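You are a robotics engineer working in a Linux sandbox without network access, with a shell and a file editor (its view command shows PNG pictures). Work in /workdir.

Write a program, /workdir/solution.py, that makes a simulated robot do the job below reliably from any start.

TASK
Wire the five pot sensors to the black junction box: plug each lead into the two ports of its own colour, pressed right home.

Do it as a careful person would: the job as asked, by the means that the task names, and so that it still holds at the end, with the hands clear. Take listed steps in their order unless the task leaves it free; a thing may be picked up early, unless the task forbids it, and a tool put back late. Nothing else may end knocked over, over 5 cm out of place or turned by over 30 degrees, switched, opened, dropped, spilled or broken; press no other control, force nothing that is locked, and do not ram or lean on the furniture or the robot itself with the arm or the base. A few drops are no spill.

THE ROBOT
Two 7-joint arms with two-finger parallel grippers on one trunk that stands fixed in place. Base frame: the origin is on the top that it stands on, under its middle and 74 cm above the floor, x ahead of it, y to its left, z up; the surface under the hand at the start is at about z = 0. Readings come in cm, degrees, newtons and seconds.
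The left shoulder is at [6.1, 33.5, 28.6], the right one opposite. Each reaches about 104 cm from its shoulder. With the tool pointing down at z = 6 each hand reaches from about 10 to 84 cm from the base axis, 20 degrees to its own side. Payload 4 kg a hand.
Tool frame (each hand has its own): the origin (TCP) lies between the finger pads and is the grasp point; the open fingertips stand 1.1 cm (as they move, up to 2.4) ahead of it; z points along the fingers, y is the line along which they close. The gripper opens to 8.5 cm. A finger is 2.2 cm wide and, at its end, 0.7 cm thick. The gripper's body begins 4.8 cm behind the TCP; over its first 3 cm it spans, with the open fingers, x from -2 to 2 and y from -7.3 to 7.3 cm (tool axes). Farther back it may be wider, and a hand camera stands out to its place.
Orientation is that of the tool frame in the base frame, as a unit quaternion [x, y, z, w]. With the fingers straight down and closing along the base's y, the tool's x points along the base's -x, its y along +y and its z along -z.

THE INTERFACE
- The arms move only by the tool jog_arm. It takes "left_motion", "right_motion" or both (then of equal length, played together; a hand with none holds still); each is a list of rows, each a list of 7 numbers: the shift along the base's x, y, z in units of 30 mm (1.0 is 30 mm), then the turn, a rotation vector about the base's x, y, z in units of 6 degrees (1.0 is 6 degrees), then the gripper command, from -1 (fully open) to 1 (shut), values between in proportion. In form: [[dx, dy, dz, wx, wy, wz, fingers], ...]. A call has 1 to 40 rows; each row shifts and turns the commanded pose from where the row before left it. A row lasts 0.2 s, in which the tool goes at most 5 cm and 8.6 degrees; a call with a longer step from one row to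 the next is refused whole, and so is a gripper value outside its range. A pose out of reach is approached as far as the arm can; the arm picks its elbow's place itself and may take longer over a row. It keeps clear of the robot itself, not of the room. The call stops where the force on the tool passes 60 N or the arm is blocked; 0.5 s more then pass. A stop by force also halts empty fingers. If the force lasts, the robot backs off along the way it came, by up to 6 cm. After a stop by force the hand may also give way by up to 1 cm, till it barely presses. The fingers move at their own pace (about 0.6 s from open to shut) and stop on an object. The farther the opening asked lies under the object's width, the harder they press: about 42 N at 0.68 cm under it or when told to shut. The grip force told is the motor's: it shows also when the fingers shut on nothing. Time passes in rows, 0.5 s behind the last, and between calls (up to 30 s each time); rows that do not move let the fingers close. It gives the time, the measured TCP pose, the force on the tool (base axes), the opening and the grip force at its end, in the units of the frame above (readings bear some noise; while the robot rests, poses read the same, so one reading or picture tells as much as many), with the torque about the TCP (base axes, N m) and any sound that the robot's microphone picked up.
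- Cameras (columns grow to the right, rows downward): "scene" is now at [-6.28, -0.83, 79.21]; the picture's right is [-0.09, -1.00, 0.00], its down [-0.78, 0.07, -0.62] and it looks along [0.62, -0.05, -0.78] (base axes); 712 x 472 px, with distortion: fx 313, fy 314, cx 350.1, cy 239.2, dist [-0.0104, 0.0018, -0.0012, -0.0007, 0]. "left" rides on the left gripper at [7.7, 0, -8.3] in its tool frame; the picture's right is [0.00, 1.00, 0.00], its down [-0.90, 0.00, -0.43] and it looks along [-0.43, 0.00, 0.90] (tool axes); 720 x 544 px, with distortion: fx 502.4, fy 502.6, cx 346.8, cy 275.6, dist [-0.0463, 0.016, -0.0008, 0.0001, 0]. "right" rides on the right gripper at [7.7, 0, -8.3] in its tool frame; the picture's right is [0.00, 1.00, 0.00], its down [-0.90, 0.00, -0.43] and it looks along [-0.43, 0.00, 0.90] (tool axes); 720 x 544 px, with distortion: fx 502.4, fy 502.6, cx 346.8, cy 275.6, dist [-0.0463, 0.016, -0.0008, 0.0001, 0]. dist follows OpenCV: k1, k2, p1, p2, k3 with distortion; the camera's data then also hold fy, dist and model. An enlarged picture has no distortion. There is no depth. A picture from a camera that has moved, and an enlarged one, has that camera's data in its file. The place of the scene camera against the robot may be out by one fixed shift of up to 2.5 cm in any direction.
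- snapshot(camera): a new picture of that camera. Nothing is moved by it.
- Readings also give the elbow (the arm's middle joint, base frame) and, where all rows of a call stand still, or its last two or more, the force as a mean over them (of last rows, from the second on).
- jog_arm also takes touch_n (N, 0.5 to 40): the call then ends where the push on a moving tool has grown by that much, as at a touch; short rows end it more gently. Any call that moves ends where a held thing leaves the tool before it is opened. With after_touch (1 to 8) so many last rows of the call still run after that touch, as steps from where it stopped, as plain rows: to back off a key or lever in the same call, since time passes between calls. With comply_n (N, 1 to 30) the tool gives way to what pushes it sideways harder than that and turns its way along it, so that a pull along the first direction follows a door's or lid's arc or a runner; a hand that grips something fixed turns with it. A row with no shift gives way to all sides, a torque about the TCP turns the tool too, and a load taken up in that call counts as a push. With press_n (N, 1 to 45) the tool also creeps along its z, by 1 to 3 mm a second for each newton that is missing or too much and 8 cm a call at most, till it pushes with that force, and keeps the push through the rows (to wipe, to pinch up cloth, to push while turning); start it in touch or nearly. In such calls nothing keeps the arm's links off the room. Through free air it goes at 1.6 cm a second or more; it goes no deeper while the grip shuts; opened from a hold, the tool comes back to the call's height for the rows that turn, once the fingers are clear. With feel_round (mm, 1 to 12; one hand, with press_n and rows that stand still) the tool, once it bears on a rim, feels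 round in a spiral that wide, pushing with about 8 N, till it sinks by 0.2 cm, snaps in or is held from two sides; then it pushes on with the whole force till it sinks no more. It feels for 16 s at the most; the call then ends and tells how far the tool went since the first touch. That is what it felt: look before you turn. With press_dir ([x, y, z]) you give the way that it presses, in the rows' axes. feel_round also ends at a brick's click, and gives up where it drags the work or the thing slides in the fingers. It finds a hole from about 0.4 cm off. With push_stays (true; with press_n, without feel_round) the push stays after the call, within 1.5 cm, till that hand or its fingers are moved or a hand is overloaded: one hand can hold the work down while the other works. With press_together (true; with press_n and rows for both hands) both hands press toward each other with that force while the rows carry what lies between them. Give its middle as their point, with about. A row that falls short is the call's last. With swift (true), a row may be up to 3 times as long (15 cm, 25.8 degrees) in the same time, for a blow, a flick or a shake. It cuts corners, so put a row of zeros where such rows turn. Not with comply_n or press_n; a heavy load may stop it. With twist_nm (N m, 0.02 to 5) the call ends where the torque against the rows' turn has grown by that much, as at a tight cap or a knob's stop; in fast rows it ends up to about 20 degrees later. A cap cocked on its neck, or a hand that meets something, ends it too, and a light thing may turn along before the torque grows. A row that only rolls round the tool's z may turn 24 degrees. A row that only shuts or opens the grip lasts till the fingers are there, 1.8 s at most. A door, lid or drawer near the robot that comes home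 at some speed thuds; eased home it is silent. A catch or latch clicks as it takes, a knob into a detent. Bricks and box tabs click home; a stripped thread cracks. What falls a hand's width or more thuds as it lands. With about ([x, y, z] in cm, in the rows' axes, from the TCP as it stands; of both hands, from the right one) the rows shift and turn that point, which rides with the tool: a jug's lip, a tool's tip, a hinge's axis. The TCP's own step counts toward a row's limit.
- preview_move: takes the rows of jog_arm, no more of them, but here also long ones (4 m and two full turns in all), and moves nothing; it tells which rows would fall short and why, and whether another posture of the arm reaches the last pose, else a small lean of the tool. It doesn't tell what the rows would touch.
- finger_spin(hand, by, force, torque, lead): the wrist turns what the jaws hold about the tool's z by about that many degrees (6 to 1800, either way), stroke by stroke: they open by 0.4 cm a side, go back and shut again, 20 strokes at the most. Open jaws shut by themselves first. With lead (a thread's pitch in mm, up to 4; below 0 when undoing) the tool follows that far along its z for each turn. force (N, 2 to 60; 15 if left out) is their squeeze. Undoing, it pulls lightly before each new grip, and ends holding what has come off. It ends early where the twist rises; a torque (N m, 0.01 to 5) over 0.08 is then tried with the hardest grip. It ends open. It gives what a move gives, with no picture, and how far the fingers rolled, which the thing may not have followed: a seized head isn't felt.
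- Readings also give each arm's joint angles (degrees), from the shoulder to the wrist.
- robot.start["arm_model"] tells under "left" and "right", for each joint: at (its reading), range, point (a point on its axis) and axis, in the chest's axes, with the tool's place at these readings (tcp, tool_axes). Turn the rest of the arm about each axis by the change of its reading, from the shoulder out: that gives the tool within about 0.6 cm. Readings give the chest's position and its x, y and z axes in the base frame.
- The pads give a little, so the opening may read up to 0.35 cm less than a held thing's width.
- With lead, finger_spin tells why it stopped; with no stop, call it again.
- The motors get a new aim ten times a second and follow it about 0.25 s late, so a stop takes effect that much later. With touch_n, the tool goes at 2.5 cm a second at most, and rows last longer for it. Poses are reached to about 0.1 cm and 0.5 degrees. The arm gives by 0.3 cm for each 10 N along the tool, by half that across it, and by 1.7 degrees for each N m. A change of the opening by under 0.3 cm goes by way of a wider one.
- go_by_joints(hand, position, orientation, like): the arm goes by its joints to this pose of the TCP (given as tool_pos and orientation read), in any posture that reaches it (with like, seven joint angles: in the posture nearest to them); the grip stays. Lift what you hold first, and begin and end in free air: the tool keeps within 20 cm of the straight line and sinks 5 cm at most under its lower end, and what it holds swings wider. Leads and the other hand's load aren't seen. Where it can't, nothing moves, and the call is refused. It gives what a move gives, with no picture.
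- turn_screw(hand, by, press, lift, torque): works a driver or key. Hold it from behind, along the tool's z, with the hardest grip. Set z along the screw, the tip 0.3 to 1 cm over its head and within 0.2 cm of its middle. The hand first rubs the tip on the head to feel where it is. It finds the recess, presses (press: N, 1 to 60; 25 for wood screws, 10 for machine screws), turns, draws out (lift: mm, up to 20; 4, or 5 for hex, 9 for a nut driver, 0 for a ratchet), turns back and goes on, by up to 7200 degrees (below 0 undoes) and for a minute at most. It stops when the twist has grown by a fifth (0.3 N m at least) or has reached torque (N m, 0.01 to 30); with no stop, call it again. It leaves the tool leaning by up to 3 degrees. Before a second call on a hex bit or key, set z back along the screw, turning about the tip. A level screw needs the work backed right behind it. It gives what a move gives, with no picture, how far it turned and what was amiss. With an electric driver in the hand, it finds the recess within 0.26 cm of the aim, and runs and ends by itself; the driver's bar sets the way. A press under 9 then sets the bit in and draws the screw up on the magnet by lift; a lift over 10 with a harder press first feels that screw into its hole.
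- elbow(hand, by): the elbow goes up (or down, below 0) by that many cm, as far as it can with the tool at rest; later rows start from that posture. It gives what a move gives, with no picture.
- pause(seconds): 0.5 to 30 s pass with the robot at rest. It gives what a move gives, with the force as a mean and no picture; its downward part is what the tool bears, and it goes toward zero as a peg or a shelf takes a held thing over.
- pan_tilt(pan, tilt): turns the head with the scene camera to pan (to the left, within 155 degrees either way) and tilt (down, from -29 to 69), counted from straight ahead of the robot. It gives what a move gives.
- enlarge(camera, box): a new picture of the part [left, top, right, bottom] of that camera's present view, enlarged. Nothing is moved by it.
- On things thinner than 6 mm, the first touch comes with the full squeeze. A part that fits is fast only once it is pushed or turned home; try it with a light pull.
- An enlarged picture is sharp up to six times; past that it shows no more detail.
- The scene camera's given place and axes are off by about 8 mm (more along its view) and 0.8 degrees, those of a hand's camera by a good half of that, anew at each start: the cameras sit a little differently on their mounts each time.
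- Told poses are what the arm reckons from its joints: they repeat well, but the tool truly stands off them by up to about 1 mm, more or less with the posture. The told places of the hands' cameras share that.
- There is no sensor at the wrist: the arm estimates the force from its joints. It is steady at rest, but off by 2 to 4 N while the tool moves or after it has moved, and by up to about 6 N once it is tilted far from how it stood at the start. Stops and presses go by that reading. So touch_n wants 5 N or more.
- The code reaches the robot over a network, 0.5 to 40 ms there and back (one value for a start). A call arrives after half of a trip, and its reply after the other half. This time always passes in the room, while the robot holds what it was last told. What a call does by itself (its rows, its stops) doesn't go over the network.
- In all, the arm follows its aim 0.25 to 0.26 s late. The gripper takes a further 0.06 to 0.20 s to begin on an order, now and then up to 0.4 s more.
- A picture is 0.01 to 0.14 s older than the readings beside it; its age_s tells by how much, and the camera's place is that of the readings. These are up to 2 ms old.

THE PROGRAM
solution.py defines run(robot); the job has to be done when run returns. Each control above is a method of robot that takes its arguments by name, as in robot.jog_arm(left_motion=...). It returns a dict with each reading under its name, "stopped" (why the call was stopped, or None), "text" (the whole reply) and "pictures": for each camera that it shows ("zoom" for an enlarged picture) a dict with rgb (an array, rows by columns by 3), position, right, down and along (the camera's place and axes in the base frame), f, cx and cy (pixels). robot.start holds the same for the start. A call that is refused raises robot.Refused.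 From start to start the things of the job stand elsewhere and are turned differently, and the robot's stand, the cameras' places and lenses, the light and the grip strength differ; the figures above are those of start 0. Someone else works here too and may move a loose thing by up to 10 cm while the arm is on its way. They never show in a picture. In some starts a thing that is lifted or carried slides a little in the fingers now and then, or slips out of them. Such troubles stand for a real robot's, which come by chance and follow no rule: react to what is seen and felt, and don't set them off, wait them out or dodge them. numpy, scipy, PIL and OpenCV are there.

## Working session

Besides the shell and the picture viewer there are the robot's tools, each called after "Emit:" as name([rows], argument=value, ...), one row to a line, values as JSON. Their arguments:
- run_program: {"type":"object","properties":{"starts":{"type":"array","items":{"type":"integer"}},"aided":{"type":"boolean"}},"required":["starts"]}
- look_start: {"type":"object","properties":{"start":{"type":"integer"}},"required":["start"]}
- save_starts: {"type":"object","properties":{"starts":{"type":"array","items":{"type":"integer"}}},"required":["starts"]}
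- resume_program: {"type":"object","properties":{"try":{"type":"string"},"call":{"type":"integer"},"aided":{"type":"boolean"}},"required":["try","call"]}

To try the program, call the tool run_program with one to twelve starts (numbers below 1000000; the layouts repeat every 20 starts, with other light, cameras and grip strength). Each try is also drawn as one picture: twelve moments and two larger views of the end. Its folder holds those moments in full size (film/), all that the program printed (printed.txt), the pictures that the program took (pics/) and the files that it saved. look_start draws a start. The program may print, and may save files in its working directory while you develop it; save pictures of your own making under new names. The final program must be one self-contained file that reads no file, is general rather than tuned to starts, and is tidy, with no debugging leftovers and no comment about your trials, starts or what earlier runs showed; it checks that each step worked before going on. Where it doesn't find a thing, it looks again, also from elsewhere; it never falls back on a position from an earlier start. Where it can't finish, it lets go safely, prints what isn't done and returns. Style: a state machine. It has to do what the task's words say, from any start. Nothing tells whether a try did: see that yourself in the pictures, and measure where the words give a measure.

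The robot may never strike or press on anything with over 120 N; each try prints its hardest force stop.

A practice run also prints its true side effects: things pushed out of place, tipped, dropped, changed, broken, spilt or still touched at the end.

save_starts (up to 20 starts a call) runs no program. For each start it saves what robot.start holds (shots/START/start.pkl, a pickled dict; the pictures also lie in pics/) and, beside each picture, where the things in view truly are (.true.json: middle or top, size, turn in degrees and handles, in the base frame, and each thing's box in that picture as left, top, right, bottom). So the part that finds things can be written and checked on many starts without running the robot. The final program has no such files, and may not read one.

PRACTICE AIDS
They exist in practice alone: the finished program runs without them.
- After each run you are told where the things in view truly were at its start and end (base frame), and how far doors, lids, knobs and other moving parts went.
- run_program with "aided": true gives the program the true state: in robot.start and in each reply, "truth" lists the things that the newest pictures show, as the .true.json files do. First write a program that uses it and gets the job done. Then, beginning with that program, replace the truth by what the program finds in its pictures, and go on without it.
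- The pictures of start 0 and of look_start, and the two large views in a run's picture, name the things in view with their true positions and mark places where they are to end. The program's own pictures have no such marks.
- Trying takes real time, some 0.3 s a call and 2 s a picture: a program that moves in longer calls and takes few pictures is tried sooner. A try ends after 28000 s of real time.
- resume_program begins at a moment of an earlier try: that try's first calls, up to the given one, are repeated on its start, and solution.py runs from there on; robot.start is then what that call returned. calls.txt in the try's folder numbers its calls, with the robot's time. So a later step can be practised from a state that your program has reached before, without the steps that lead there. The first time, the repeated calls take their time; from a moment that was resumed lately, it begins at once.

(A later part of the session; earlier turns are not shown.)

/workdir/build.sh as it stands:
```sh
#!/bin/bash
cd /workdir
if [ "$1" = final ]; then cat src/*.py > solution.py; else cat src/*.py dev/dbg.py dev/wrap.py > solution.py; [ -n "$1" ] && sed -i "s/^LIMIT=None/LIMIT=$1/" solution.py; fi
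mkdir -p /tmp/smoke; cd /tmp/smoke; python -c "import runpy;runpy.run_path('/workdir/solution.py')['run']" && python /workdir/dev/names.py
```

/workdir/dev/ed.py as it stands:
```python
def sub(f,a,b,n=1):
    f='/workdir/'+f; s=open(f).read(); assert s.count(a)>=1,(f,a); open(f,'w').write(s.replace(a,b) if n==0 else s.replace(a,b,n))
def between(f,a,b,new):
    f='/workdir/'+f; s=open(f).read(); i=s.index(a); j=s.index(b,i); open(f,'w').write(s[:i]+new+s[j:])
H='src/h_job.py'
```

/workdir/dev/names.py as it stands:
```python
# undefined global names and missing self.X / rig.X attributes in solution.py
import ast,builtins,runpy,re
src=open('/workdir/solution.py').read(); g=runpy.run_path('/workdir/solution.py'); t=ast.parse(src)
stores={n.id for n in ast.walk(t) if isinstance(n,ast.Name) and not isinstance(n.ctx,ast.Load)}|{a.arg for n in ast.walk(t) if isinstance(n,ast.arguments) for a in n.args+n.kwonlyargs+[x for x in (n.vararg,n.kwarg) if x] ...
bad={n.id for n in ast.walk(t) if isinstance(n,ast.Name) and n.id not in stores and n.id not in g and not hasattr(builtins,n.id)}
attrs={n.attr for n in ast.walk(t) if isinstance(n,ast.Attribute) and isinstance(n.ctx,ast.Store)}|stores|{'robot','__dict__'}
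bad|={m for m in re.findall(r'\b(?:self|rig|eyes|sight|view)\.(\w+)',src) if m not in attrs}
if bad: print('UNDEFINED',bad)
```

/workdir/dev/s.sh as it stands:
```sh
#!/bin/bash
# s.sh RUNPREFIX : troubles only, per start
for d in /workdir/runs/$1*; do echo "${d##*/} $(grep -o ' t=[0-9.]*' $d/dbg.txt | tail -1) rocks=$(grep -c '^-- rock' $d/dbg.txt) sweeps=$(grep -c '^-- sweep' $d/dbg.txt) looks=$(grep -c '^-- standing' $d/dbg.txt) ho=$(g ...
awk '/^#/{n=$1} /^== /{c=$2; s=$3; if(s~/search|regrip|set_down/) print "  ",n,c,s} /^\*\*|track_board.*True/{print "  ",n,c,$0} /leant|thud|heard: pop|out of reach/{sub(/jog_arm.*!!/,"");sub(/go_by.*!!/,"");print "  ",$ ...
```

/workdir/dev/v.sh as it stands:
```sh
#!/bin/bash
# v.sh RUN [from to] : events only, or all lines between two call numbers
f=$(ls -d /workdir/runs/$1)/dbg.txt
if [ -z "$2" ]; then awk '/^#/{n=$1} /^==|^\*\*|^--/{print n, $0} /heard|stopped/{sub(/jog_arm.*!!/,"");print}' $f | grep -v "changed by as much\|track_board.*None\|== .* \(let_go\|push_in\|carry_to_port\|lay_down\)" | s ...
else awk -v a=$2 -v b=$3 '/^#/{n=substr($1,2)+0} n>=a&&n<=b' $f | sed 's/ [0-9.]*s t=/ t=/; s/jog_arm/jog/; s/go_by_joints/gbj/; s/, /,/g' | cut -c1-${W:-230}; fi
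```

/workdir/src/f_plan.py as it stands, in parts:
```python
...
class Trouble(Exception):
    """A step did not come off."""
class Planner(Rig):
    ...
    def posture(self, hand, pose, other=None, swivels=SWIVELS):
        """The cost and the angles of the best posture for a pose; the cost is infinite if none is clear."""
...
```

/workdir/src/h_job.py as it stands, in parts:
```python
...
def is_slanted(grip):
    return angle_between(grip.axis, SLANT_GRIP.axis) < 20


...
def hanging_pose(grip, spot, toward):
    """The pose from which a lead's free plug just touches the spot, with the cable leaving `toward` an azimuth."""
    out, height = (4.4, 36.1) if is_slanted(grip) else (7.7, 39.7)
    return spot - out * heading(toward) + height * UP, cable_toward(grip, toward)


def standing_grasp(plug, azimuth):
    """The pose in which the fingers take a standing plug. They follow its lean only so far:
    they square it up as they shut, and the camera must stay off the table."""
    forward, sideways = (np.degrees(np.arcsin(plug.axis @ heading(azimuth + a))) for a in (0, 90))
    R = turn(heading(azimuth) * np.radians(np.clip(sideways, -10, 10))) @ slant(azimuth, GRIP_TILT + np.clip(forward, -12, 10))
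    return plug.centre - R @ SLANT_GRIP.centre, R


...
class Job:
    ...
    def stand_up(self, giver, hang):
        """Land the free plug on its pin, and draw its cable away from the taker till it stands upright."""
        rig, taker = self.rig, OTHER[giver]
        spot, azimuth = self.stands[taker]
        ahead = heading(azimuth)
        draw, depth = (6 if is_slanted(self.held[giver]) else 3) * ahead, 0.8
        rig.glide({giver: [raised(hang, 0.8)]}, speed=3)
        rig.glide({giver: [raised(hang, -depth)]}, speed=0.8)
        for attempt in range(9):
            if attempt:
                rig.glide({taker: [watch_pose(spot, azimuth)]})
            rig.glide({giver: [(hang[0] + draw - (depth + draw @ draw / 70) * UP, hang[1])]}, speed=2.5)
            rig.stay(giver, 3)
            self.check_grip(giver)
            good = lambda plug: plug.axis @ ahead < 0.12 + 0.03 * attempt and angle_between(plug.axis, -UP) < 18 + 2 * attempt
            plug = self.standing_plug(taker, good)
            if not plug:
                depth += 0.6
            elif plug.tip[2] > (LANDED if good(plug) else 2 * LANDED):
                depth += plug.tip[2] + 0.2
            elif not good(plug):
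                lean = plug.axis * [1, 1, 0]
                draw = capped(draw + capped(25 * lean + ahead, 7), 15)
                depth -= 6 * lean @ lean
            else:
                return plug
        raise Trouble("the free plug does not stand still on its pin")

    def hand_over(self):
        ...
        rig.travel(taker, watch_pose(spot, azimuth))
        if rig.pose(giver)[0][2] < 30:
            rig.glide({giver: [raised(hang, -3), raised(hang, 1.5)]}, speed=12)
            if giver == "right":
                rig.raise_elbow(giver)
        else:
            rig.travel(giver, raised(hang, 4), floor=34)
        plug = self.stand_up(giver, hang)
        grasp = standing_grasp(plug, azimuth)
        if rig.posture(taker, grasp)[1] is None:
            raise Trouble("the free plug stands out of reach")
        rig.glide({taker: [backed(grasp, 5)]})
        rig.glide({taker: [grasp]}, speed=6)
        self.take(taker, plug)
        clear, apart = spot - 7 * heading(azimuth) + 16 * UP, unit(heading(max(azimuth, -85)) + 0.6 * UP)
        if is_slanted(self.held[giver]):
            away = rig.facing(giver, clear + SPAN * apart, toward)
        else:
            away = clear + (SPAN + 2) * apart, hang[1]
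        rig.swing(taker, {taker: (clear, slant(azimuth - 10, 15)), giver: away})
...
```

```bash
cd /workdir; dev/v.sh 020_start162; echo; dev/v.sh 020_start171; grep -h " elbow " runs/020*/dbg.txt | cut -c1-260
```

```text
 None survey
#33 green pick_up
#41 green hand_over
#52 standing_plug[left] -> Plug([31.04 -7.69 2.3 ],[ 0.04 0.03 -1. ]) T [31.0,-7.7,2.3]t4 [28.2,-16.4,36.7]t90
#60 green hand_over
#71 standing_plug[right] -> Plug([31.38 18.72 2.27],[ 0.16 0.01 -0.99]) T [39.5,23.2,32.8]t37 [31.4,18.8,2.2]t10
#79 standing_plug[right] -> Plug([32.65 18.79 2.3 ],[-0. 0.06 -1. ]) T [44.4,23.9,32.0]t37 [32.7,18.9,2.3]t3
#85 track_board[] -> False T [59.8,18.7,21.3]t2 [39.6,-2.3,15.8]t38
#87 line_up[left] -> [0.08,[0.01 0.08 0. ]] T [62.3,9.9,7.9]t2 [39.6,-2.3,15.8]t38
#91 sweep_port[left] -> -0.03 T [62.2,10.0,6.1]t2 [39.6,-2.3,15.8]t38
#92 [-0.01,0.09,-0.68] | heard: snap 
#92 tip -0.94
#95 plug_lag[left,left,green] -> 0.08 T [62.2,10.0,5.1]t1 [39.6,-2.3,15.8]t38
#99 track_board[] -> False T [62.2,10.0,5.1]t1 [43.8,16.7,18.9]t3
#101 line_up[right] -> [0.08,[-0.02 -0.07 0. ]] T [62.2,10.0,5.1]t1 [51.3,16.7,8.2]t4
#105 sweep_port[right] -> -0.02 T [62.2,10.0,5.1]t1 [51.2,16.6,6.4]t4
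#106 [-0.14,0.01,-0.68] | heard: snap 
#106 tip -0.95
#109 plug_lag[right,right,green] -> 0.04 T [62.2,10.0,5.1]t1 [51.3,16.5,5.3]t1
#110 None inspect
#113 track_board[] -> False T 
#114 plug_lag[right,left,green] -> 0.04 T [62.2,10.0,5.1]t1 [51.3,16.5,5.3]t1
#115 plug_lag[right,right,green] -> 0.06 T [62.2,10.0,5.1]t1 [51.3,16.5,5.3]t1
#115 None finish

 None survey
#33 green pick_up
#41 green hand_over
#50 standing_plug[left] -> None T [23.1,-3.3,2.7]t9 [22.6,-15.2,36.2]t76
#56 standing_plug[left] -> Plug([31.17 -9.77 4.54],[ 0.17 -0.22 -0.96]) T [27.7,-10.8,2.2]t13 [22.7,-15.2,35.7]t76
#62 standing_plug[left] -> Plug([ 28.34 -11.15 2.27],[ 0.15 -0.44 -0.88]) T [28.1,-11.5,2.0]t28 [22.6,-15.2,33.1]t77
#70 standing_plug[left] -> Plug([ 28.53 -12.32 2.29],[-0.02 -0.08 -1. ]) T [28.5,-12.3,2.3]t4 [24.6,-21.9,33.2]t76
#70 ** hand_over raised Trouble: the free plug stands out of reach
#70 green recover
#74 green hand_over
#86 standing_plug[left] -> Plug([27.2 -8.17 2.3 ],[ 0.02 0.01 -1. ]) T [27.2,-8.2,2.3]t2 [22.7,-15.2,36.2]t77
#94 green hand_over
#103 standing_plug[right] -> Plug([31.1 17.79 2.51],[ 0.27 0. -0.96]) T [39.5,23.1,32.8]t36 [31.5,18.0,2.2]t16
#109 standing_plug[right] -> Plug([35.76 18.04 2.46],[ 0.2 0.16 -0.97]) T [46.5,23.8,31.5]t36 [36.1,18.1,2.2]t14
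#117 standing_plug[right] -> Plug([36.23 18.71 2.28],[ 0.12 -0.01 -0.99]) T [48.3,26.4,30.9]t36 [36.3,18.5,2.3]t6
#123 track_board[] -> False T [54.3,-4.6,21.1]t1 [30.6,-25.8,16.0]t36
#125 line_up[left] -> [0.00,[ 0.03 -0. 0. ]] T [53.0,-13.8,8.0]t1 [30.6,-25.8,16.0]t36
#129 sweep_port[left] -> 0.04 T [53.0,-13.7,6.2]t1 [30.6,-25.8,16.0]t36
#130 [0.03,0.02,-0.69] | heard: snap 
#130 tip -0.89
#133 plug_lag[left,left,green] -> 0.04 T [53.1,-13.9,5.1]t0 [30.6,-25.8,16.0]t36
#137 track_board[] -> False T [53.1,-13.9,5.1]t0 [42.1,1.3,19.1]t5
#139 line_up[right] -> [0.20,[-0.04 0.03 0. ]] T [53.1,-13.9,5.1]t0 [48.7,-1.9,8.3]t8
#143 sweep_port[right] -> -0.09 T [53.1,-13.9,5.1]t0 [48.8,-1.8,6.5]t7
#144 [0.17,-0.14,-0.86] | heard: snap 
#144 tip -0.97
#147 plug_lag[right,right,green] -> 0.22 T [53.1,-13.9,5.1]t0 [48.9,-1.9,5.4]t3
#148 None inspect
#151 track_board[] -> False T 
#152 plug_lag[right,left,green] -> 0.04 T [53.1,-13.9,5.1]t0 [48.9,-1.9,5.4]t3
#153 plug_lag[right,right,green] -> 0.30 T [53.1,-13.9,5.1]t0 [48.9,-1.9,5.4]t3
#153 None finish
```

```bash
cd /workdir; W=170 dev/v.sh 020_start171 41 73 | sed 's/ J\[.*\]//'; cat dev/load.py | tail -40
```

```text
#41 jog t=86.4 R[33.01,-43.65,43.52] F[-0.9,1.2,1.4] w1.45/40.1
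== green hand_over held={'right': 'Plug([ 0.01 -0.    2.57],[-0.96  0.    0.26])'}
#42 gbj t=90.3 L[32.46,1.81,12.95] F[1.0,2.4,1.2] w4.03/0.1
#43 gbj t=94.6 R[24.17,-12.65,43.74] F[0.2,-0.2,0.9] w1.41/40.5
#44 jog t=96.7 R[24.16,-12.66,40.48] F[0.1,-0.6,2.5] w1.41/40.9
#45 jog t=99.9 R[24.15,-12.69,38.83] F[-1.2,-0.5,1.1] w1.41/40.8
#46 jog t=102.0 R[22.61,-15.25,38.74] F[-1.4,0.7,2.5] w1.41/41.0
#47 jog t=103.1 R[22.62,-15.23,38.73] F[-0.4,-0.2,2.4] w1.41/40.2
#48 enlarge 1.3s
#49 jog t=105.0 L[36.73,-11.67,11.56] F[0.3,1.8,0.0] w4.03/0.0
#50 enlarge 1.3s
-- standing_plug['left'] -> None TRUTH [23.1,-3.3,2.7]t9 [22.6,-15.2,36.2]t76
#51 jog t=107.5 L[32.49,1.77,13.03] F[-0.2,1.7,0.7] w4.03/0.2
#52 jog t=108.4 R[22.69,-15.32,38.19] F[-0.4,-0.6,2.3] w1.41/41.1
#53 jog t=109.5 R[22.68,-15.32,38.2] F[-0.4,-0.7,1.7] w1.41/40.5
#54 enlarge 1.3s
#55 jog t=112.1 L[38.06,-12.67,11.63] F[-0.8,0.4,0.7] w4.03/0.0
#56 enlarge 1.2s
-- standing_plug['left'] -> Plug([31.17 -9.77  4.54],[ 0.17 -0.22 -0.96]) TRUTH [27.7,-10.8,2.2]t13 [22.7,-15.2,35.7]t76
#57 jog t=114.0 L[32.47,1.88,12.92] F[0.3,0.4,0.9] w4.03/0.0
#58 jog t=115.9 R[22.59,-15.25,35.61] F[-0.4,-0.9,2.6] w1.41/40.8
#59 jog t=117.0 R[22.59,-15.24,35.63] F[-0.4,-0.4,1.8] w1.41/40.4
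#60 enlarge 1.2s
#61 jog t=118.6 L[36.4,-10.83,11.54] F[-1.6,1.1,0.8] w4.03/0.0
#62 enlarge 1.1s
-- standing_plug['left'] -> Plug([ 28.34 -11.15   2.27],[ 0.15 -0.44 -0.88]) TRUTH [28.1,-11.5,2.0]t28 [22.6,-15.2,33.1]t77
#63 jog t=120.9 L[32.57,1.81,13.06] F[0.5,0.9,0.4] w4.03/0.1
#64 jog t=125.2 R[24.56,-22.02,35.75] F[-0.3,1.0,2.4] w1.41/40.7
#65 jog t=126.3 R[24.56,-22.01,35.75] F[-0.2,1.0,2.2] w1.41/40.7
#66 enlarge 1.2s
#67 jog t=128.6 L[36.54,-10.78,11.62] F[0.4,0.9,-1.3] w4.03/0.1
#68 enlarge 1.6s
#69 jog t=130.1 L[30.35,-9.26,8.34] F[0.8,0.8,1.5] w4.03/0.1
#70 enlarge 1.1s
-- standing_plug['left'] -> Plug([ 28.53 -12.32   2.29],[-0.02 -0.08 -1.  ]) TRUTH [28.5,-12.3,2.3]t4 [24.6,-21.9,33.2]t76
** hand_over raised Trouble: the free plug stands out of reach
PRINT green,hand_over: the free plug stands out of reach
== green recover held={'right': 'Plug([ 0.01 -0.    2.57],[-0.96  0.    0.26])'}
#71 pause t=131.9
#72 jog t=133.8 L[30.35,-9.33,8.27] F[1.3,1.0,0.7] w2.83/0.0
#73 jog t=135.7 L[32.03,-6.35,17.0] F[-0.3,1.1,-0.6] w2.83/0.1
for _f in sorted(glob.glob('/workdir/src/*.py')): exec(compile(open(_f).read(),_f,'exec'))
np.set_printoptions(precision=2, suppress=True, linewidth=170)
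def shot(i):
    return pickle.load(open(f'/workdir/shots/{i}/start.pkl','rb')), json.load(open(f'/workdir/shots/{i}/pics/000_scene.true.json'))['things']
def named(T,n): return [t for t in T if t['name']==n]
def tile(ims,cols,path='/workdir/view/a.png',w=None):
    if w: ims=[cv2.resize(i,(w,int(i.shape[0]*w/i.shape[1])),interpolation=cv2.INTER_AREA) for i in ims]
    h=max(i.shape[0] for i in ims); W=max(i.shape[1] for i in ims); ims=[np.pad(i,((0,h-i.shape[0]),(0,W-i.shape[1]),(0,0))) for i in ims]
    while len(ims)%cols: ims.append(np.zeros_like(ims[0]))
    cv2.imwrite(path,np.vstack([np.hstack(ims[i:i+cols]) for i in range(0,len(ims),cols)])[:,:,::-1])
def runlog(d):
    """-> start, [(n,control,args,reply)], {n:(camera,picture)}"""
    s,L=pickle.load(open(glob.glob(f'/workdir/runs/{d}')[0]+'/log.pkl','rb')); P={}
    for n,(c,k,r) in enumerate(L,1):
        for p in r.get('pictures',{}).values():
            if 'png' in p: p['rgb']=cv2.imdecode(np.frombuffer(p['png'],np.uint8),1)[:,:,::-1].copy(); P[n]=(k.get('camera'),p)
    return s,[(n,)+x for n,x in enumerate(L,1)],P
def label(im,t):
    im=np.ascontiguousarray(im); cv2.putText(im,str(t),(4,22),0,.8,(255,255,0),2); return im
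import os
def replay(d):
    """Job with calibration of that run; at(n) sets readings to those after call n and returns its view"""
    s,L,P=runlog(d)
    class R: start=s; Refused=KeyError
    J=Job(R); f=glob.glob(f'/workdir/runs/{d}')[0]+'/cal.pkl'
    if not os.path.exists(f):
        V=[View(P[n][1],P[n][0],np.zeros(6)) for n in sorted(P) if P[n][0]!='scene' and L[n-1][1]=='snapshot']
        V=[v for v in V if v.camera=='left'][:3]+[v for v in V if v.camera=='right'][:3]
        b,t=J.eyes.calibrate(V); names=J.eyes.name_ports(t)
        pickle.dump(dict(mounts=J.eyes.mounts,white=J.eyes.white,board=(*b.origin[:2],b.yaw),wall=-70,names=names,stands={}),open(f,'wb'))
    c=pickle.load(open(f,'rb')); J.eyes.mounts=c['mounts']; J.eyes.white=c['white']; J.rig.board=Board(*c['board']); J.rig.wall=c['wall']; J.names=c['names']; J.stands=c['stands']
    def at(n):
        J.rig.reading=[r for m,_,_,r in L[:n] if 'left_tool_pos' in r][-1]
        if n in P: return View(P[n][1],P[n][0],J.eyes.mounts[P[n][0]])
    return J,L,at
def true_plugs(L,n,col): return [t for t in L[n-1][3].get('truth',[]) if t['name']==col+' plug']
def draw(view,plug,im=None,c=(255,0,255)):
    im=np.ascontiguousarray(view.rgb.copy()) if im is None else im
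    for p in view.project(np.vstack([outline(plug,view.position)[0],plug.tip])): cv2.circle(im,tuple(int(round(v*8)) for v in p),10,c,-1,cv2.LINE_AA,3)
    return im
```

```bash
cd /workdir/dev; python - <<'E'
from ed import *
sub(H,'''    out, height = (4.4, 36.1) if is_slanted(grip) else (7.7, 39.7)
''','''    rise = np.degrees(np.arcsin(grip.axis[2]))
    out, height = np.interp(rise, (0, 55), (7.7, 4.4)), np.interp(rise, (-20, 0, 55), (40.5, 39.7, 36.1))
''')
sub(H,'''        grasp = standing_grasp(plug, azimuth)
        if rig.posture(taker, grasp)[1] is None:
            raise Trouble("the free plug stands out of reach")
''','''        grasps = (standing_grasp(plug, azimuth + swing) for swing in (0, 12, -12, 24, -24))
        grasp = next((grasp for grasp in grasps if rig.posture(taker, grasp)[1] is not None), None)
        if grasp is None:
            raise Trouble("the free plug stands out of reach")
''')
sub(H,"draw, depth = (6 if is_slanted","draw, depth = (8 if is_slanted")
E
cd ..; ./build.sh
```

```text
(no output)
```

Emit:
run_program(starts=[160,162,163,166,167,170,171,172,173,174], aided=true)

```text
start 160: the program ran to its end; ended at 861 s after 449 calls; force stops 0; side effects: none; picture: runs/021_start160/film.png
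truly, at the start (base frame, cm): red lead middle [73.1, 46.2, 0.2]; red plug middle [64.2, 39.5, 0.7], turned 117.0 degrees; red plug middle [62.4, 43.1, 0.7], turned 117.0 degrees; yellow lead middle [66.5, -34.9, 0.3]; yellow plug middle [58.7, -43.9, 0.7], turned 129.0 degrees; yellow plug middle [55.5, -36.9, 0.7], turned 117.0 degrees; green lead middle [29.9, -36.4, 0.3]; green plug middle [30.1, -25.3, 0.7], turned -10.0 degrees; green plug middle [34.0, -26.1, 0.7], turned -10.0 degrees; blue lead middle [62.8, -46.7, 0.9]; blue plug middle [52.5, -48.7, 0.7], turned -57.0 degrees; blue plug middle [54.0, -40.6, 0.8], turned 139.0 degrees; white lead middle [59.5, 46.1, 0.3]; white plug middle [48.3, 46.4, 0.7], turned 55.0 degrees; white plug middle [50.8, 49.5, 0.7], turned 53.0 degrees; sensor bar middle [54.3, 4.0, 2.7], turned 95.0 degrees
truly, at the end (base frame, cm): red lead middle [55.9, -5.4, 6.5]; red plug middle [61.7, 0.1, 5.1], turned -39.0 degrees; red plug middle [53.7, -8.9, 5.3], turned -24.0 degrees; yellow lead middle [53.8, 4.5, 7.1]; yellow plug middle [60.9, 9.2, 5.1], turned -88.0 degrees; yellow plug middle [53.1, -2.5, 5.3], turned -26.0 degrees; green lead middle [60.3, 0.3, 7.3]; green plug middle [62.1, -4.5, 5.1], turned -98.0 degrees; green plug middle [52.5, 3.9, 5.4], turned 1.0 degrees; blue lead middle [59.7, 6.7, 10.0]; blue plug middle [60.5, 13.8, 5.1], turned 95.0 degrees; blue plug middle [51.9, 10.2, 5.3], turned -150.0 degrees; white lead middle [53.5, 10.5, 7.0]; white plug middle [61.3, 4.6, 5.2], turned 4.0 degrees; white plug middle [51.4, 16.6, 5.3], turned 49.0 degrees; sensor bar middle [54.3, 4.0, 2.7], turned 95.0 degrees
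All ten plugs are pressed home.

start 162: the program ran to its end; ended at 787 s after 413 calls; force stops 0; side effects: none; picture: runs/021_start162/film.png
truly, at the start (base frame, cm): red lead middle [73.3, 54.8, 0.2]; red plug middle [62.5, 52.4, 0.7], turned 91.0 degrees; red plug middle [62.3, 56.4, 0.7], turned 92.0 degrees; yellow lead middle [73.4, -32.6, 0.2]; yellow plug middle [62.9, -29.0, 0.7], turned 64.0 degrees; yellow plug middle [64.9, -25.5, 0.7], turned 59.0 degrees; green lead middle [47.3, -27.3, 0.3]; green plug middle [39.5, -19.4, 0.7], turned 36.0 degrees; green plug middle [42.8, -17.2, 0.7], turned 36.0 degrees; blue lead middle [69.7, -44.6, 0.3]; blue plug middle [59.0, -41.6, 0.7], turned 65.0 degrees; blue plug middle [60.8, -38.0, 0.7], turned 65.0 degrees; white lead middle [70.6, 65.9, 0.3]; white plug middle [60.3, 61.9, 0.7], turned 103.0 degrees; white plug middle [59.6, 65.8, 0.7], turned 103.0 degrees; sensor bar middle [53.0, 17.0, 2.7], turned 105.0 degrees
truly, at the end (base frame, cm): red lead middle [55.8, 8.1, 6.4]; red plug middle [61.0, 14.4, 5.1], turned -31.0 degrees; red plug middle [54.7, 4.2, 5.3], turned -15.0 degrees; yellow lead middle [61.6, 14.3, 9.4]; yellow plug middle [53.0, 10.4, 5.3], turned 43.0 degrees; yellow plug middle [58.6, 23.3, 5.1], turned -75.0 degrees; green lead middle [57.2, 13.6, 6.8]; green plug middle [62.2, 10.0, 5.1], turned -78.0 degrees; green plug middle [51.3, 16.5, 5.3], turned -21.0 degrees; blue lead middle [50.4, 25.5, 6.4]; blue plug middle [57.4, 27.7, 5.1], turned -81.0 degrees; blue plug middle [49.6, 22.7, 5.3], turned -2.0 degrees; white lead middle [53.4, 24.6, 6.5]; white plug middle [59.8, 18.8, 5.1], turned -29.0 degrees; white plug middle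 [47.9, 28.9, 5.3], turned 15.0 degrees; sensor bar middle [53.0, 17.0, 2.7], turned 105.0 degrees
All ten plugs are pressed home.

start 163: the program ran to its end; ended at 833 s after 449 calls; force stops 0; side effects: none; picture: runs/021_start163/film.png
truly, at the start (base frame, cm): red lead middle [48.9, 36.0, 0.3]; red plug middle [37.8, 34.8, 0.7], turned 87.0 degrees; red plug middle [38.1, 38.8, 0.7], turned 88.0 degrees; yellow lead middle [61.2, -30.2, 0.3]; yellow plug middle [52.8, -37.3, 0.7], turned 122.0 degrees; yellow plug middle [50.8, -33.9, 0.7], turned 125.0 degrees; green lead middle [46.1, -35.3, 0.3]; green plug middle [50.9, -25.7, 0.7], turned -29.0 degrees; green plug middle [54.3, -27.7, 0.7], turned -28.0 degrees; blue lead middle [64.2, -52.5, 0.3]; blue plug middle [53.2, -51.4, 0.7], turned 76.0 degrees; blue plug middle [54.3, -47.5, 0.7], turned 76.0 degrees; white lead middle [57.8, 40.5, 0.3]; white plug middle [47.3, 43.9, 0.7], turned 63.0 degrees; white plug middle [49.2, 47.4, 0.7], turned 63.0 degrees; sensor bar middle [52.7, 5.2, 2.7], turned 82.0 degrees
truly, at the end (base frame, cm): red lead middle [58.1, -8.7, 10.8]; red plug middle [49.1, -7.2, 5.3], turned -26.0 degrees; red plug middle [59.0, -0.3, 5.1], turned -91.0 degrees; yellow lead middle [52.0, 6.6, 6.8]; yellow plug middle [60.3, 8.8, 5.1], turned -100.0 degrees; yellow plug middle [50.0, -0.8, 5.3], turned -8.0 degrees; green lead middle [51.6, -4.4, 7.0]; green plug middle [50.9, 5.5, 5.3], turned -11.0 degrees; green plug middle [58.3, -4.9, 5.1], turned -98.0 degrees; blue lead middle [53.3, 13.7, 6.3]; blue plug middle [60.9, 13.4, 5.1], turned -99.0 degrees; blue plug middle [51.8, 11.9, 5.4], turned -30.0 degrees; white lead middle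 [61.6, 14.2, 10.0]; white plug middle [52.7, 18.2, 5.3], turned -9.0 degrees; white plug middle [59.6, 4.3, 5.1], turned -87.0 degrees; sensor bar middle [52.7, 5.2, 2.7], turned 82.0 degrees
All ten plugs are pressed home.

start 166: the program ran to its end; ended at 797 s after 421 calls; force stops 0; side effects: none; picture: runs/021_start166/film.png
truly, at the start (base frame, cm): red lead middle [74.2, 34.1, 0.2]; red plug middle [64.3, 29.1, 0.7], turned 103.0 degrees; red plug middle [63.2, 33.0, 0.7], turned 104.0 degrees; yellow lead middle [64.4, -47.4, 0.4]; yellow plug middle [54.4, -42.6, 0.7], turned 15.0 degrees; yellow plug middle [56.7, -39.4, 0.7], turned 58.0 degrees; green lead middle [37.9, -38.3, 0.3]; green plug middle [35.3, -27.5, 0.7], turned 5.0 degrees; green plug middle [39.2, -27.3, 0.7], turned 5.0 degrees; blue lead middle [60.8, -53.0, 0.3]; blue plug middle [50.1, -55.9, 0.7], turned 97.0 degrees; blue plug middle [49.8, -51.9, 0.7], turned 97.0 degrees; white lead middle [55.9, 47.6, 0.3]; white plug middle [44.9, 47.1, 0.7], turned 84.0 degrees; white plug middle [45.4, 51.0, 0.7], turned 84.0 degrees; sensor bar middle [53.4, -0.9, 2.7], turned 95.0 degrees
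truly, at the end (base frame, cm): red lead middle [61.9, -13.3, 10.9]; red plug middle [52.8, -13.8, 5.3], turned -27.0 degrees; red plug middle [60.8, -4.8, 5.1], turned -74.0 degrees; yellow lead middle [52.9, -1.4, 7.7]; yellow plug middle [59.9, 4.4, 5.1], turned -89.0 degrees; yellow plug middle [52.2, -7.4, 5.3], turned -42.0 degrees; green lead middle [57.0, -3.8, 6.9]; green plug middle [61.2, -9.4, 5.1], turned -98.0 degrees; green plug middle [51.6, -1.0, 5.4], turned -18.0 degrees; blue lead middle [52.2, 7.8, 6.3]; blue plug middle [59.5, 8.9, 5.1], turned -95.0 degrees; blue plug middle [51.0, 5.3, 5.3], turned -24.0 degrees; white lead middle [60.0, 9.9, 9.7]; white plug middle [50.4, 11.7, 5.3], turned 2.0 degrees; white plug middle [60.4, -0.2, 5.1], turned -85.0 degrees; sensor bar middle [53.4, -0.9, 2.7], turned 95.0 degrees
All ten plugs are pressed home.

start 167: the program ran to its end; ended at 997 s after 558 calls; force stops 0; side effects: none; picture: runs/021_start167/film.png
truly, at the start (base frame, cm): red lead middle [51.2, 49.7, 0.3]; red plug middle [43.9, 41.4, 0.7], turned 130.0 degrees; red plug middle [41.4, 44.6, 0.7], turned 132.0 degrees; yellow lead middle [66.2, -28.8, 0.3]; yellow plug middle [55.8, -32.4, 0.7], turned 100.0 degrees; yellow plug middle [55.2, -28.5, 0.7], turned 101.0 degrees; green lead middle [40.1, -44.7, 0.3]; green plug middle [39.8, -33.7, 0.7], turned -8.0 degrees; green plug middle [43.8, -34.3, 0.7], turned -8.0 degrees; blue lead middle [66.6, -39.1, 0.3]; blue plug middle [55.5, -40.2, 0.7], turned 87.0 degrees; blue plug middle [55.9, -36.2, 0.7], turned 87.0 degrees; white lead middle [56.4, 59.0, 0.3]; white plug middle [47.7, 52.2, 0.7], turned 125.0 degrees; white plug middle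 [45.9, 55.6, 0.7], turned 120.0 degrees; sensor bar middle [53.1, 10.0, 2.7], turned 97.0 degrees
truly, at the end (base frame, cm): red lead middle [33.0, 4.8, 0.8]; red plug middle [33.0, 13.6, 0.7], turned -80.0 degrees; red plug middle [37.8, 12.4, 1.2], turned -117.0 degrees; yellow lead middle [61.4, 6.1, 9.7]; yellow plug middle [52.2, 3.5, 5.4], turned 36.0 degrees; yellow plug middle [59.5, 15.4, 5.1], turned -80.0 degrees; green lead middle [59.3, 6.6, 6.7]; green plug middle [61.1, 1.7, 5.1], turned -86.0 degrees; green plug middle [51.3, 9.8, 5.3], turned -18.0 degrees; blue lead middle [51.7, 19.0, 6.5]; blue plug middle [58.9, 19.9, 5.2], turned -84.0 degrees; blue plug middle [50.6, 16.2, 5.4], turned -1.0 degrees; white lead middle [54.3, 18.4, 6.6]; white plug middle [60.0, 11.2, 5.3], turned -31.0 degrees; white plug middle [49.8, 22.5, 5.3], turned 7.0 degrees
Not pressed home: the red lead's junction box plug, the red lead's sensor plug

start 170: the program ran to its end; ended at 1116 s after 554 calls; force stops 0; side effects: none; picture: runs/021_start170/film.png
truly, at the start (base frame, cm): red lead middle [71.3, 51.9, 0.3]; red plug middle [62.7, 44.9, 0.7], turned 121.0 degrees; red plug middle [60.8, 48.4, 0.7], turned 121.0 degrees; yellow lead middle [62.6, -38.6, 0.5]; yellow plug middle [51.7, -36.9, 0.7], turned 73.0 degrees; yellow plug middle [52.6, -34.1, 0.7], turned 68.0 degrees; green lead middle [27.9, -40.3, 0.3]; green plug middle [26.9, -29.2, 0.7], turned -3.0 degrees; green plug middle [30.8, -29.6, 0.7], turned -3.0 degrees; blue lead middle [66.3, -37.6, 0.4]; blue plug middle [59.2, -46.3, 0.7], turned 42.0 degrees; blue plug middle [56.8, -43.2, 0.7], turned 41.0 degrees; white lead middle [50.6, 63.6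, 0.3]; white plug middle [40.2, 59.7, 0.7], turned 102.0 degrees; white plug middle [39.5, 63.6, 0.7], turned 102.0 degrees; sensor bar middle [51.2, 11.3, 2.7], turned 98.0 degrees
truly, at the end (base frame, cm): red lead middle [56.0, 4.0, 6.3]; red plug middle [63.0, 8.3, 5.1], turned -59.0 degrees; red plug middle [53.7, 0.6, 5.3], turned -31.0 degrees; yellow lead middle [55.9, 14.3, 6.2]; yellow plug middle [63.5, 17.5, 5.1], turned -98.0 degrees; yellow plug middle [54.1, 7.0, 5.3], turned -7.0 degrees; green lead middle [61.5, 9.5, 7.4]; green plug middle [62.7, 3.7, 5.1], turned -96.0 degrees; green plug middle [54.5, 13.4, 5.3], turned -18.0 degrees; blue lead middle [57.1, 18.5, 6.4]; blue plug middle [54.9, 19.8, 5.3], turned 130.0 degrees; blue plug middle [63.8, 22.1, 5.2], turned 84.0 degrees; white lead middle [63.7, 29.3, 5.1]; white plug middle [55.3, 26.2, 5.6], turned -4.0 degrees; white plug middle [69.8, 18.5, 0.7], turned 0.0 degrees
Not pressed home: the white lead's junction box plug, the white lead's sensor plug

start 171: the program ran to its end; ended at 546 s after 294 calls; force stops 1, the hardest at 60 N; side effects: none; picture: runs/021_start171/film.png
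truly, at the start (base frame, cm): red lead middle [52.6, 46.8, 0.4]; red plug middle [44.6, 39.0, 0.7], turned 107.0 degrees; red plug middle [42.4, 42.4, 0.7], turned 126.0 degrees; yellow lead middle [65.2, -38.3, 0.3]; yellow plug middle [54.8, -42.3, 0.7], turned 102.0 degrees; yellow plug middle [54.1, -38.3, 0.7], turned 103.0 degrees; green lead middle [31.7, -54.2, 0.3]; green plug middle [27.1, -44.1, 0.7], turned 16.0 degrees; green plug middle [31.0, -43.2, 0.7], turned 16.0 degrees; blue lead middle [75.5, -62.7, 0.0]; blue plug middle [64.4, -63.3, 0.7], turned 72.0 degrees; blue plug middle [64.9, -59.3, 0.7], turned 75.0 degrees; white lead middle [48.6, 41.1, 0.3]; white plug middle [40.8, 33.2, 0.7], turned 127.0 degrees; white plug middle [38.5, 36.5, 0.7], turned 127.0 degrees; sensor bar middle [50.5, -2.6, 2.7], turned 66.0 degrees
truly, at the end (base frame, cm): red lead middle [52.6, 46.8, 0.4]; red plug middle [44.6, 39.0, 0.7], turned 107.0 degrees; red plug middle [42.4, 42.4, 0.7], turned 126.0 degrees; yellow lead middle [55.7, -10.1, 9.4]; yellow plug middle [46.2, -7.7, 5.3], turned 9.0 degrees; yellow plug middle [58.7, -1.3, 5.1], turned -96.0 degrees; green lead middle [51.7, -7.2, 6.8]; green plug middle [53.1, -13.9, 5.1], turned -109.0 degrees; green plug middle [48.8, -1.9, 5.3], turned -38.0 degrees; blue lead middle [53.3, 3.3, 6.2]; blue plug middle [60.6, 2.9, 5.1], turned -102.0 degrees; blue plug middle [51.5, 4.0, 5.3], turned -40.0 degrees; white lead middle [48.6, 41.1, 0.3]; white plug middle [40.8, 33.2, 0.7], turned 127.0 degrees; white plug middle [38.5, 36.5, 0.7], turned 127.0 degrees; sensor bar middle [50.5, -2.6, 2.7], turned 66.0 degrees
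Not pressed home: the red lead's junction box plug, the red lead's sensor plug, the white

start 172: the program ran to its end; ended at 756 s after 419 calls; force stops 1, the hardest at 64 N; side effects: none; picture: runs/021_start172/film.png
truly, at the start (base frame, cm): red lead middle [49.0, 37.4, 0.5]; red plug middle [40.7, 30.3, 0.7], turned 120.0 degrees; red plug middle [38.7, 33.3, 0.7], turned 128.0 degrees; yellow lead middle [72.7, -49.4, 0.2]; yellow plug middle [61.7, -50.4, 0.7], turned 87.0 degrees; yellow plug middle [62.0, -46.4, 0.7], turned 86.0 degrees; green lead middle [36.4, -48.0, 0.3]; green plug middle [35.1, -37.1, 0.7], turned -2.0 degrees; green plug middle [39.1, -37.3, 0.7], turned -2.0 degrees; blue lead middle [65.7, -53.6, 0.3]; blue plug middle [55.1, -55.1, 0.7], turned 99.0 degrees; blue plug middle [54.6, -51.1, 0.7], turned 100.0 degrees; white lead middle [48.4, 42.0, 0.5]; white plug middle [38.4, 46.9, 0.7], turned 48.0 degrees; white plug middle [40.8, 50.0, 0.7], turned 51.0 degrees; sensor bar middle [49.8, -3.2, 2.7], turned 86.0 degrees
truly, at the end (base frame, cm): red lead middle [49.5, -12.8, 5.4]; red plug middle [56.5, -8.4, 5.2], turned -49.0 degrees; red plug middle [47.1, -15.8, 5.3], turned -32.0 degrees; yellow lead middle [49.8, -2.2, 5.6]; yellow plug middle [57.2, 1.0, 5.2], turned -95.0 degrees; yellow plug middle [47.6, -9.4, 5.4], turned -19.0 degrees; green lead middle [53.7, -10.0, 8.4]; green plug middle [56.1, -13.0, 5.2], turned -140.0 degrees; green plug middle [48.0, -3.0, 5.3], turned 1.0 degrees; blue lead middle [50.4, 5.4, 6.3]; blue plug middle [57.5, 5.4, 5.1], turned -116.0 degrees; blue plug middle [48.5, 3.4, 5.4], turned -47.0 degrees; white lead middle [37.2, 37.4,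 0.5]; white plug middle [34.5, 47.6, 0.8], turned -67.0 degrees; white plug middle [37.6, 48.2, 0.7], turned 171.0 degrees; sensor bar middle [49.8, -3.2, 2.7], turned 86.0 degrees
Not pressed home: the white lead's junction box plug, the white lead's sensor plug

start 173: the program ran to its end; ended at 789 s after 417 calls; force stops 0; side effects: none; picture: runs/021_start173/film.png
truly, at the start (base frame, cm): red lead middle [67.1, 46.1, 0.3]; red plug middle [58.0, 39.8, 0.7], turned 117.0 degrees; red plug middle [56.4, 43.4, 0.7], turned 117.0 degrees; yellow lead middle [67.5, -38.4, 0.3]; yellow plug middle [58.5, -44.9, 0.7], turned 117.0 degrees; yellow plug middle [56.8, -41.3, 0.7], turned 117.0 degrees; green lead middle [44.7, -52.7, 0.3]; green plug middle [42.6, -41.9, 0.7], turned 6.0 degrees; green plug middle [46.6, -41.6, 0.7], turned 7.0 degrees; blue lead middle [59.5, -57.6, 0.3]; blue plug middle [48.6, -55.7, 0.7], turned 72.0 degrees; blue plug middle [50.0, -52.0, 0.7], turned 72.0 degrees; white lead middle [49.5, 51.4, 0.3]; white plug middle [38.5, 49.5, 0.7], turned 91.0 degrees; white plug middle [38.6, 53.5, 0.7], turned 91.0 degrees; sensor bar middle [53.3, 0.5, 2.7], turned 77.0 degrees
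truly, at the end (base frame, cm): red lead middle [59.3, -4.6, 10.6]; red plug middle [48.6, -11.5, 5.3], turned -28.0 degrees; red plug middle [62.1, 7.9, 5.1], turned -85.0 degrees; yellow lead middle [59.7, -5.9, 9.4]; yellow plug middle [50.1, -5.3, 5.3], turned 20.0 degrees; yellow plug middle [61.1, 3.4, 5.2], turned -97.0 degrees; green lead middle [51.8, -9.3, 7.3]; green plug middle [51.5, 0.9, 5.3], turned 13.0 degrees; green plug middle [58.0, -10.0, 5.2], turned -99.0 degrees; blue lead middle [56.7, 0.8, 7.0]; blue plug middle [59.1, -5.5, 5.1], turned -97.0 degrees; blue plug middle [52.9, 7.2, 5.3], turned -33.0 degrees; white lead middle [54.8, 6.5, 7.1]; white plug middle [60.1, -1.0, 5.1], turned -49.0 degrees; white plug middle [54.4, 13.4, 5.3], turned -4.0 degrees; sensor bar middle [53.3, 0.5, 2.7], turned 77.0 degrees
All ten plugs are pressed home.

start 174: the program ran to its end; ended at 82 s after 38 calls; force stops 0; side effects: none; picture: runs/021_start174/film.png
truly, at the start (base frame, cm): red lead middle [53.4, 57.1, 0.3]; red plug middle [42.3, 57.8, 0.7], turned 78.0 degrees; red plug middle [43.3, 61.7, 0.7], turned 78.0 degrees; yellow lead middle [73.8, -36.3, 0.5]; yellow plug middle [63.4, -32.8, 0.7], turned 51.0 degrees; yellow plug middle [64.5, -30.6, 0.7], turned -21.0 degrees; green lead middle [39.8, -30.0, 0.3]; green plug middle [39.4, -19.0, 0.7], turned -7.0 degrees; green plug middle [43.4, -19.6, 0.7], turned -7.0 degrees; blue lead middle [70.8, -35.3, 0.3]; blue plug middle [62.9, -43.1, 0.7], turned 123.0 degrees; blue plug middle [60.5, -39.5, 0.7], turned 123.0 degrees; white lead middle [71.5, 67.7, 0.3]; white plug middle [61.6, 62.6, 0.7], turned 109.0 degrees; white plug middle [60.5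, 66.4, 0.7], turned 109.0 degrees; sensor bar middle [49.9, 13.1, 2.7], turned 103.0 degrees
truly, at the end (base frame, cm): red lead middle [53.4, 57.1, 0.3]; red plug middle [42.3, 57.8, 0.7], turned 78.0 degrees; red plug middle [43.3, 61.7, 0.7], turned 78.0 degrees; yellow lead middle [73.8, -36.3, 0.5]; yellow plug middle [63.4, -32.8, 0.7], turned 51.0 degrees; yellow plug middle [64.5, -30.6, 0.7], turned -21.0 degrees; green lead middle [39.8, -30.0, 0.3]; green plug middle [39.4, -19.0, 0.7], turned -7.0 degrees; green plug middle [43.4, -19.6, 0.7], turned -7.0 degrees; blue lead middle [70.8, -35.3, 0.3]; blue plug middle [62.9, -43.1, 0.7], turned 123.0 degrees; blue plug middle [60.5, -39.5, 0.7], turned 123.0 degrees; white lead middle [71.5, 67.7, 0.3]; white plug middle [61.6, 62.6, 0.7], turned 109.0 degrees; white plug middle [60.5, 66.4, 0.7], turned 109.0 degrees
Not pressed home: the red lead's junction box plug, the red lead's sensor plug, the yellow
```

```bash
cd /workdir; N=14 W=150 dev/s.sh 021
```

```text
021_start160  t=860.9 rocks=0 sweeps=10 looks=14 ho=10 | All ten plugs are pressed home.
   #9 None ** survey : too few ports show in the left hand's pictures
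021_start162  t=786.7 rocks=2 sweeps=10 looks=11 ho=10 | All ten plugs are pressed home.
   #135  the right upper arm leant on something, up to 8 N
   #136  the right upper arm leant on something, up to 8 N
   #138  the right upper arm leant on something, up to 10 N
   #140  the right upper arm leant on something, up to 11 N
   #142  the right upper arm leant on something, up to 10 N
   #143  the right upper arm leant on something, up to 9 N
   #144  the right upper arm leant on something, up to 9 N
   #145  the right upper arm leant on something, up to 62 N | hardest press of base, trunk or arm so far: 60 N | stopped in row 2 (right hand): the ar
   #145 red ** hand_over : stopped in row 2 (right hand): the arm was blocked (upper arm on something outside)
   #146 pause 2.7s t=282.8 !! the right upper arm leant on something, up to 8 N | hardest press of base, trunk or arm so far: 60 N
   #147  the right upper arm leant on something, up to 15 N | hardest press of base, trunk or arm so far: 60 N
   #148  the right upper arm leant on something, up to 8 N | hardest press of base, trunk or arm so far: 60 N
021_start163  t=833.0 rocks=0 sweeps=10 looks=12 ho=10 | All ten plugs are pressed home.
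021_start166  t=797.5 rocks=0 sweeps=10 looks=13 ho=10 | All ten plugs are pressed home.
021_start167  t=996.8 rocks=2 sweeps=9 looks=31 ho=13 | Not pressed home: the red lead's junction box plug, the red lead's sensor plug
   #142  the right upper arm leant on something, up to 66 N | hardest press of base, trunk or arm so far: 66 N | stopped in row 15 (right hand): the a
   #142 red ** hand_over : stopped in row 15 (right hand): the arm was blocked (upper arm on something outside)
   #143 pause 1.5s t=284.3 !! the right upper arm leant on something, up to 6 N | hardest press of base, trunk or arm so far: 66 N
   #144  the right upper arm leant on something, up to 7 N | hardest press of base, trunk or arm so far: 66 N
   #145  the right upper arm leant on something, up to 9 N | hardest press of base, trunk or arm so far: 66 N
   #146  the right upper arm leant on something, up to 10 N | hardest press of base, trunk or arm so far: 66 N
   #147  the right upper arm leant on something, up to 64 N | hardest press of base, trunk or arm so far: 66 N | stopped in row 7 (right hand): the ar
   #147 red ** recover : stopped in row 7 (right hand): the arm was blocked (upper arm on something outside)
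   #148 pause 3.5s t=294.8 !! the right upper arm leant on something, up to 8 N | hardest press of base, trunk or arm so far: 66 N
   #149  the right upper arm leant on something, up to 5 N | hardest press of base, trunk or arm so far: 66 N
   #150  the right upper arm leant on something, up to 5 N | hardest press of base, trunk or arm so far: 66 N
   #151  the right upper arm leant on something, up to 10 N | hardest press of base, trunk or arm so far: 66 N
   #152  the right upper arm leant on something, up to 28 N | hardest press of base, trunk or arm so far: 66 N
   #186 red ** carry_to_port : the right hand has no clear way to [45.  0. 21.]
021_start170  t=1115.7 rocks=0 sweeps=10 looks=10 ho=10 | Not pressed home: the white lead's junction box plug, the white lead's sensor plug
   #299  heard: pop
   #303 yellow -- track_board[] -> True 
   #415 white regrip
   #422 white search
   #440 white ** search : the lead is not to be seen
   #442 white search
   #460 white ** search : the lead is not to be seen
   #461 white search
   #479 white ** search : the lead is not to be seen
   #480 white search
   #498 white ** search : the lead is not to be seen
   #499 white search
   #517 white ** search : the lead is not to be seen
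   #518 white search
021_start171  t=545.9 rocks=0 sweeps=6 looks=7 ho=6 | Not pressed home: the red lead's junction box plug, the red lead's sensor plug, the white 
   #110  the left forearm leant on something, up to 47 N | stopped (left hand): the arm was blocked (hand on something outside)
   #110 red ** pick_up : the left hand was stopped: stopped (left hand): the arm was blocked (hand on something outside)
   #113 red ** pick_up : the left hand was stopped: stopped (left hand): the force on the tool passed its limit at 60 N (the readings are from after t
   #115  the left forearm leant on something, up to 45 N | hardest press of base, trunk or arm so far: 32 N | stopped (left hand): the arm was blocked
   #115 red ** pick_up : the left hand was stopped: stopped (left hand): the arm was blocked (forearm on something outside)
   #117  the left forearm leant on something, up to 39 N | hardest press of base, trunk or arm so far: 32 N | stopped (left hand): the arm was blocked
   #117 red ** pick_up : the left hand was stopped: stopped (left hand): the arm was blocked (forearm on something outside)
   #119  the left forearm leant on something, up to 18 N | hardest press of base, trunk or arm so far: 32 N | stopped (left hand): the arm was blocked
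   #119 red ** pick_up : the left hand was stopped: stopped (left hand): the arm was blocked (hand on something outside)
   #121  the left forearm leant on something, up to 59 N | hardest press of base, trunk or arm so far: 57 N | stopped (left hand): the arm was blocked
   #121 red ** pick_up : the left hand was stopped: stopped (left hand): the arm was blocked (forearm on something outside)
   #122 pause 1.3s t=235.2 !! the left forearm leant on something, up to 7 N | hardest press of base, trunk or arm so far: 57 N
   #123  the left forearm leant on something, up to 62 N | hardest press of base, trunk or arm so far: 62 N | stopped (left hand): the arm was blocked
   #123 red ** pick_up : the left hand was stopped: stopped (left hand): the arm was blocked (forearm on something outside)
021_start172  t=756.3 rocks=4 sweeps=8 looks=12 ho=8 | Not pressed home: the white lead's junction box plug, the white lead's sensor plug
   #110 red ** pick_up : the left hand was stopped: stopped (left hand): the force on the tool passed its limit at 64 N (the readings are from after t
   #192  the left forearm leant on something, up to 24 N | stopped (left hand): the arm was blocked
   #192 white ** pick_up : the left hand was stopped: stopped (left hand): the arm was blocked
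   #193 pause 1.6s t=371.7 !! the left forearm leant on something, up to 10 N
   #194  the left forearm leant on something, up to 19 N | stopped in row 2 (left hand): the arm was blocked
   #198  the left forearm leant on something, up to 71 N | hardest press of base, trunk or arm so far: 33 N | stopped in row 5 (left hand): the arm wa
   #198 white ** pick_up : stopped in row 5 (left hand): the arm was blocked
   #199 pause 1.7s t=378.8 !! the left forearm leant on something, up to 9 N | hardest press of base, trunk or arm so far: 33 N
   #200  the left forearm leant on something, up to 12 N | hardest press of base, trunk or arm so far: 33 N
   #202  the left forearm leant on something, up to 31 N | hardest press of base, trunk or arm so far: 33 N | stopped in row 5 (left hand): the arm wa
   #202 white ** pick_up : stopped in row 5 (left hand): the arm was blocked
   #203 pause 1.6s t=383.6 !! the left forearm leant on something, up to 10 N | hardest press of base, trunk or arm so far: 33 N
   #204  the left forearm leant on something, up to 23 N | hardest press of base, trunk or arm so far: 33 N
   #206  the left forearm leant on something, up to 37 N | hardest press of base, trunk or arm so far: 33 N | stopped in row 5 (left hand): the arm wa
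021_start173  t=789.4 rocks=0 sweeps=10 looks=12 ho=10 | All ten plugs are pressed home.
021_start174  t=82.5 rocks=0 sweeps=0 looks=0 ho=0 | Not pressed home: the red lead's junction box plug, the red lead's sensor plug, the yellow
   #9 None ** survey : too few ports show in the left hand's pictures
   #21 None ** survey : too few ports show in the left hand's pictures
   #33 None ** survey : too few ports show in the left hand's pictures
```

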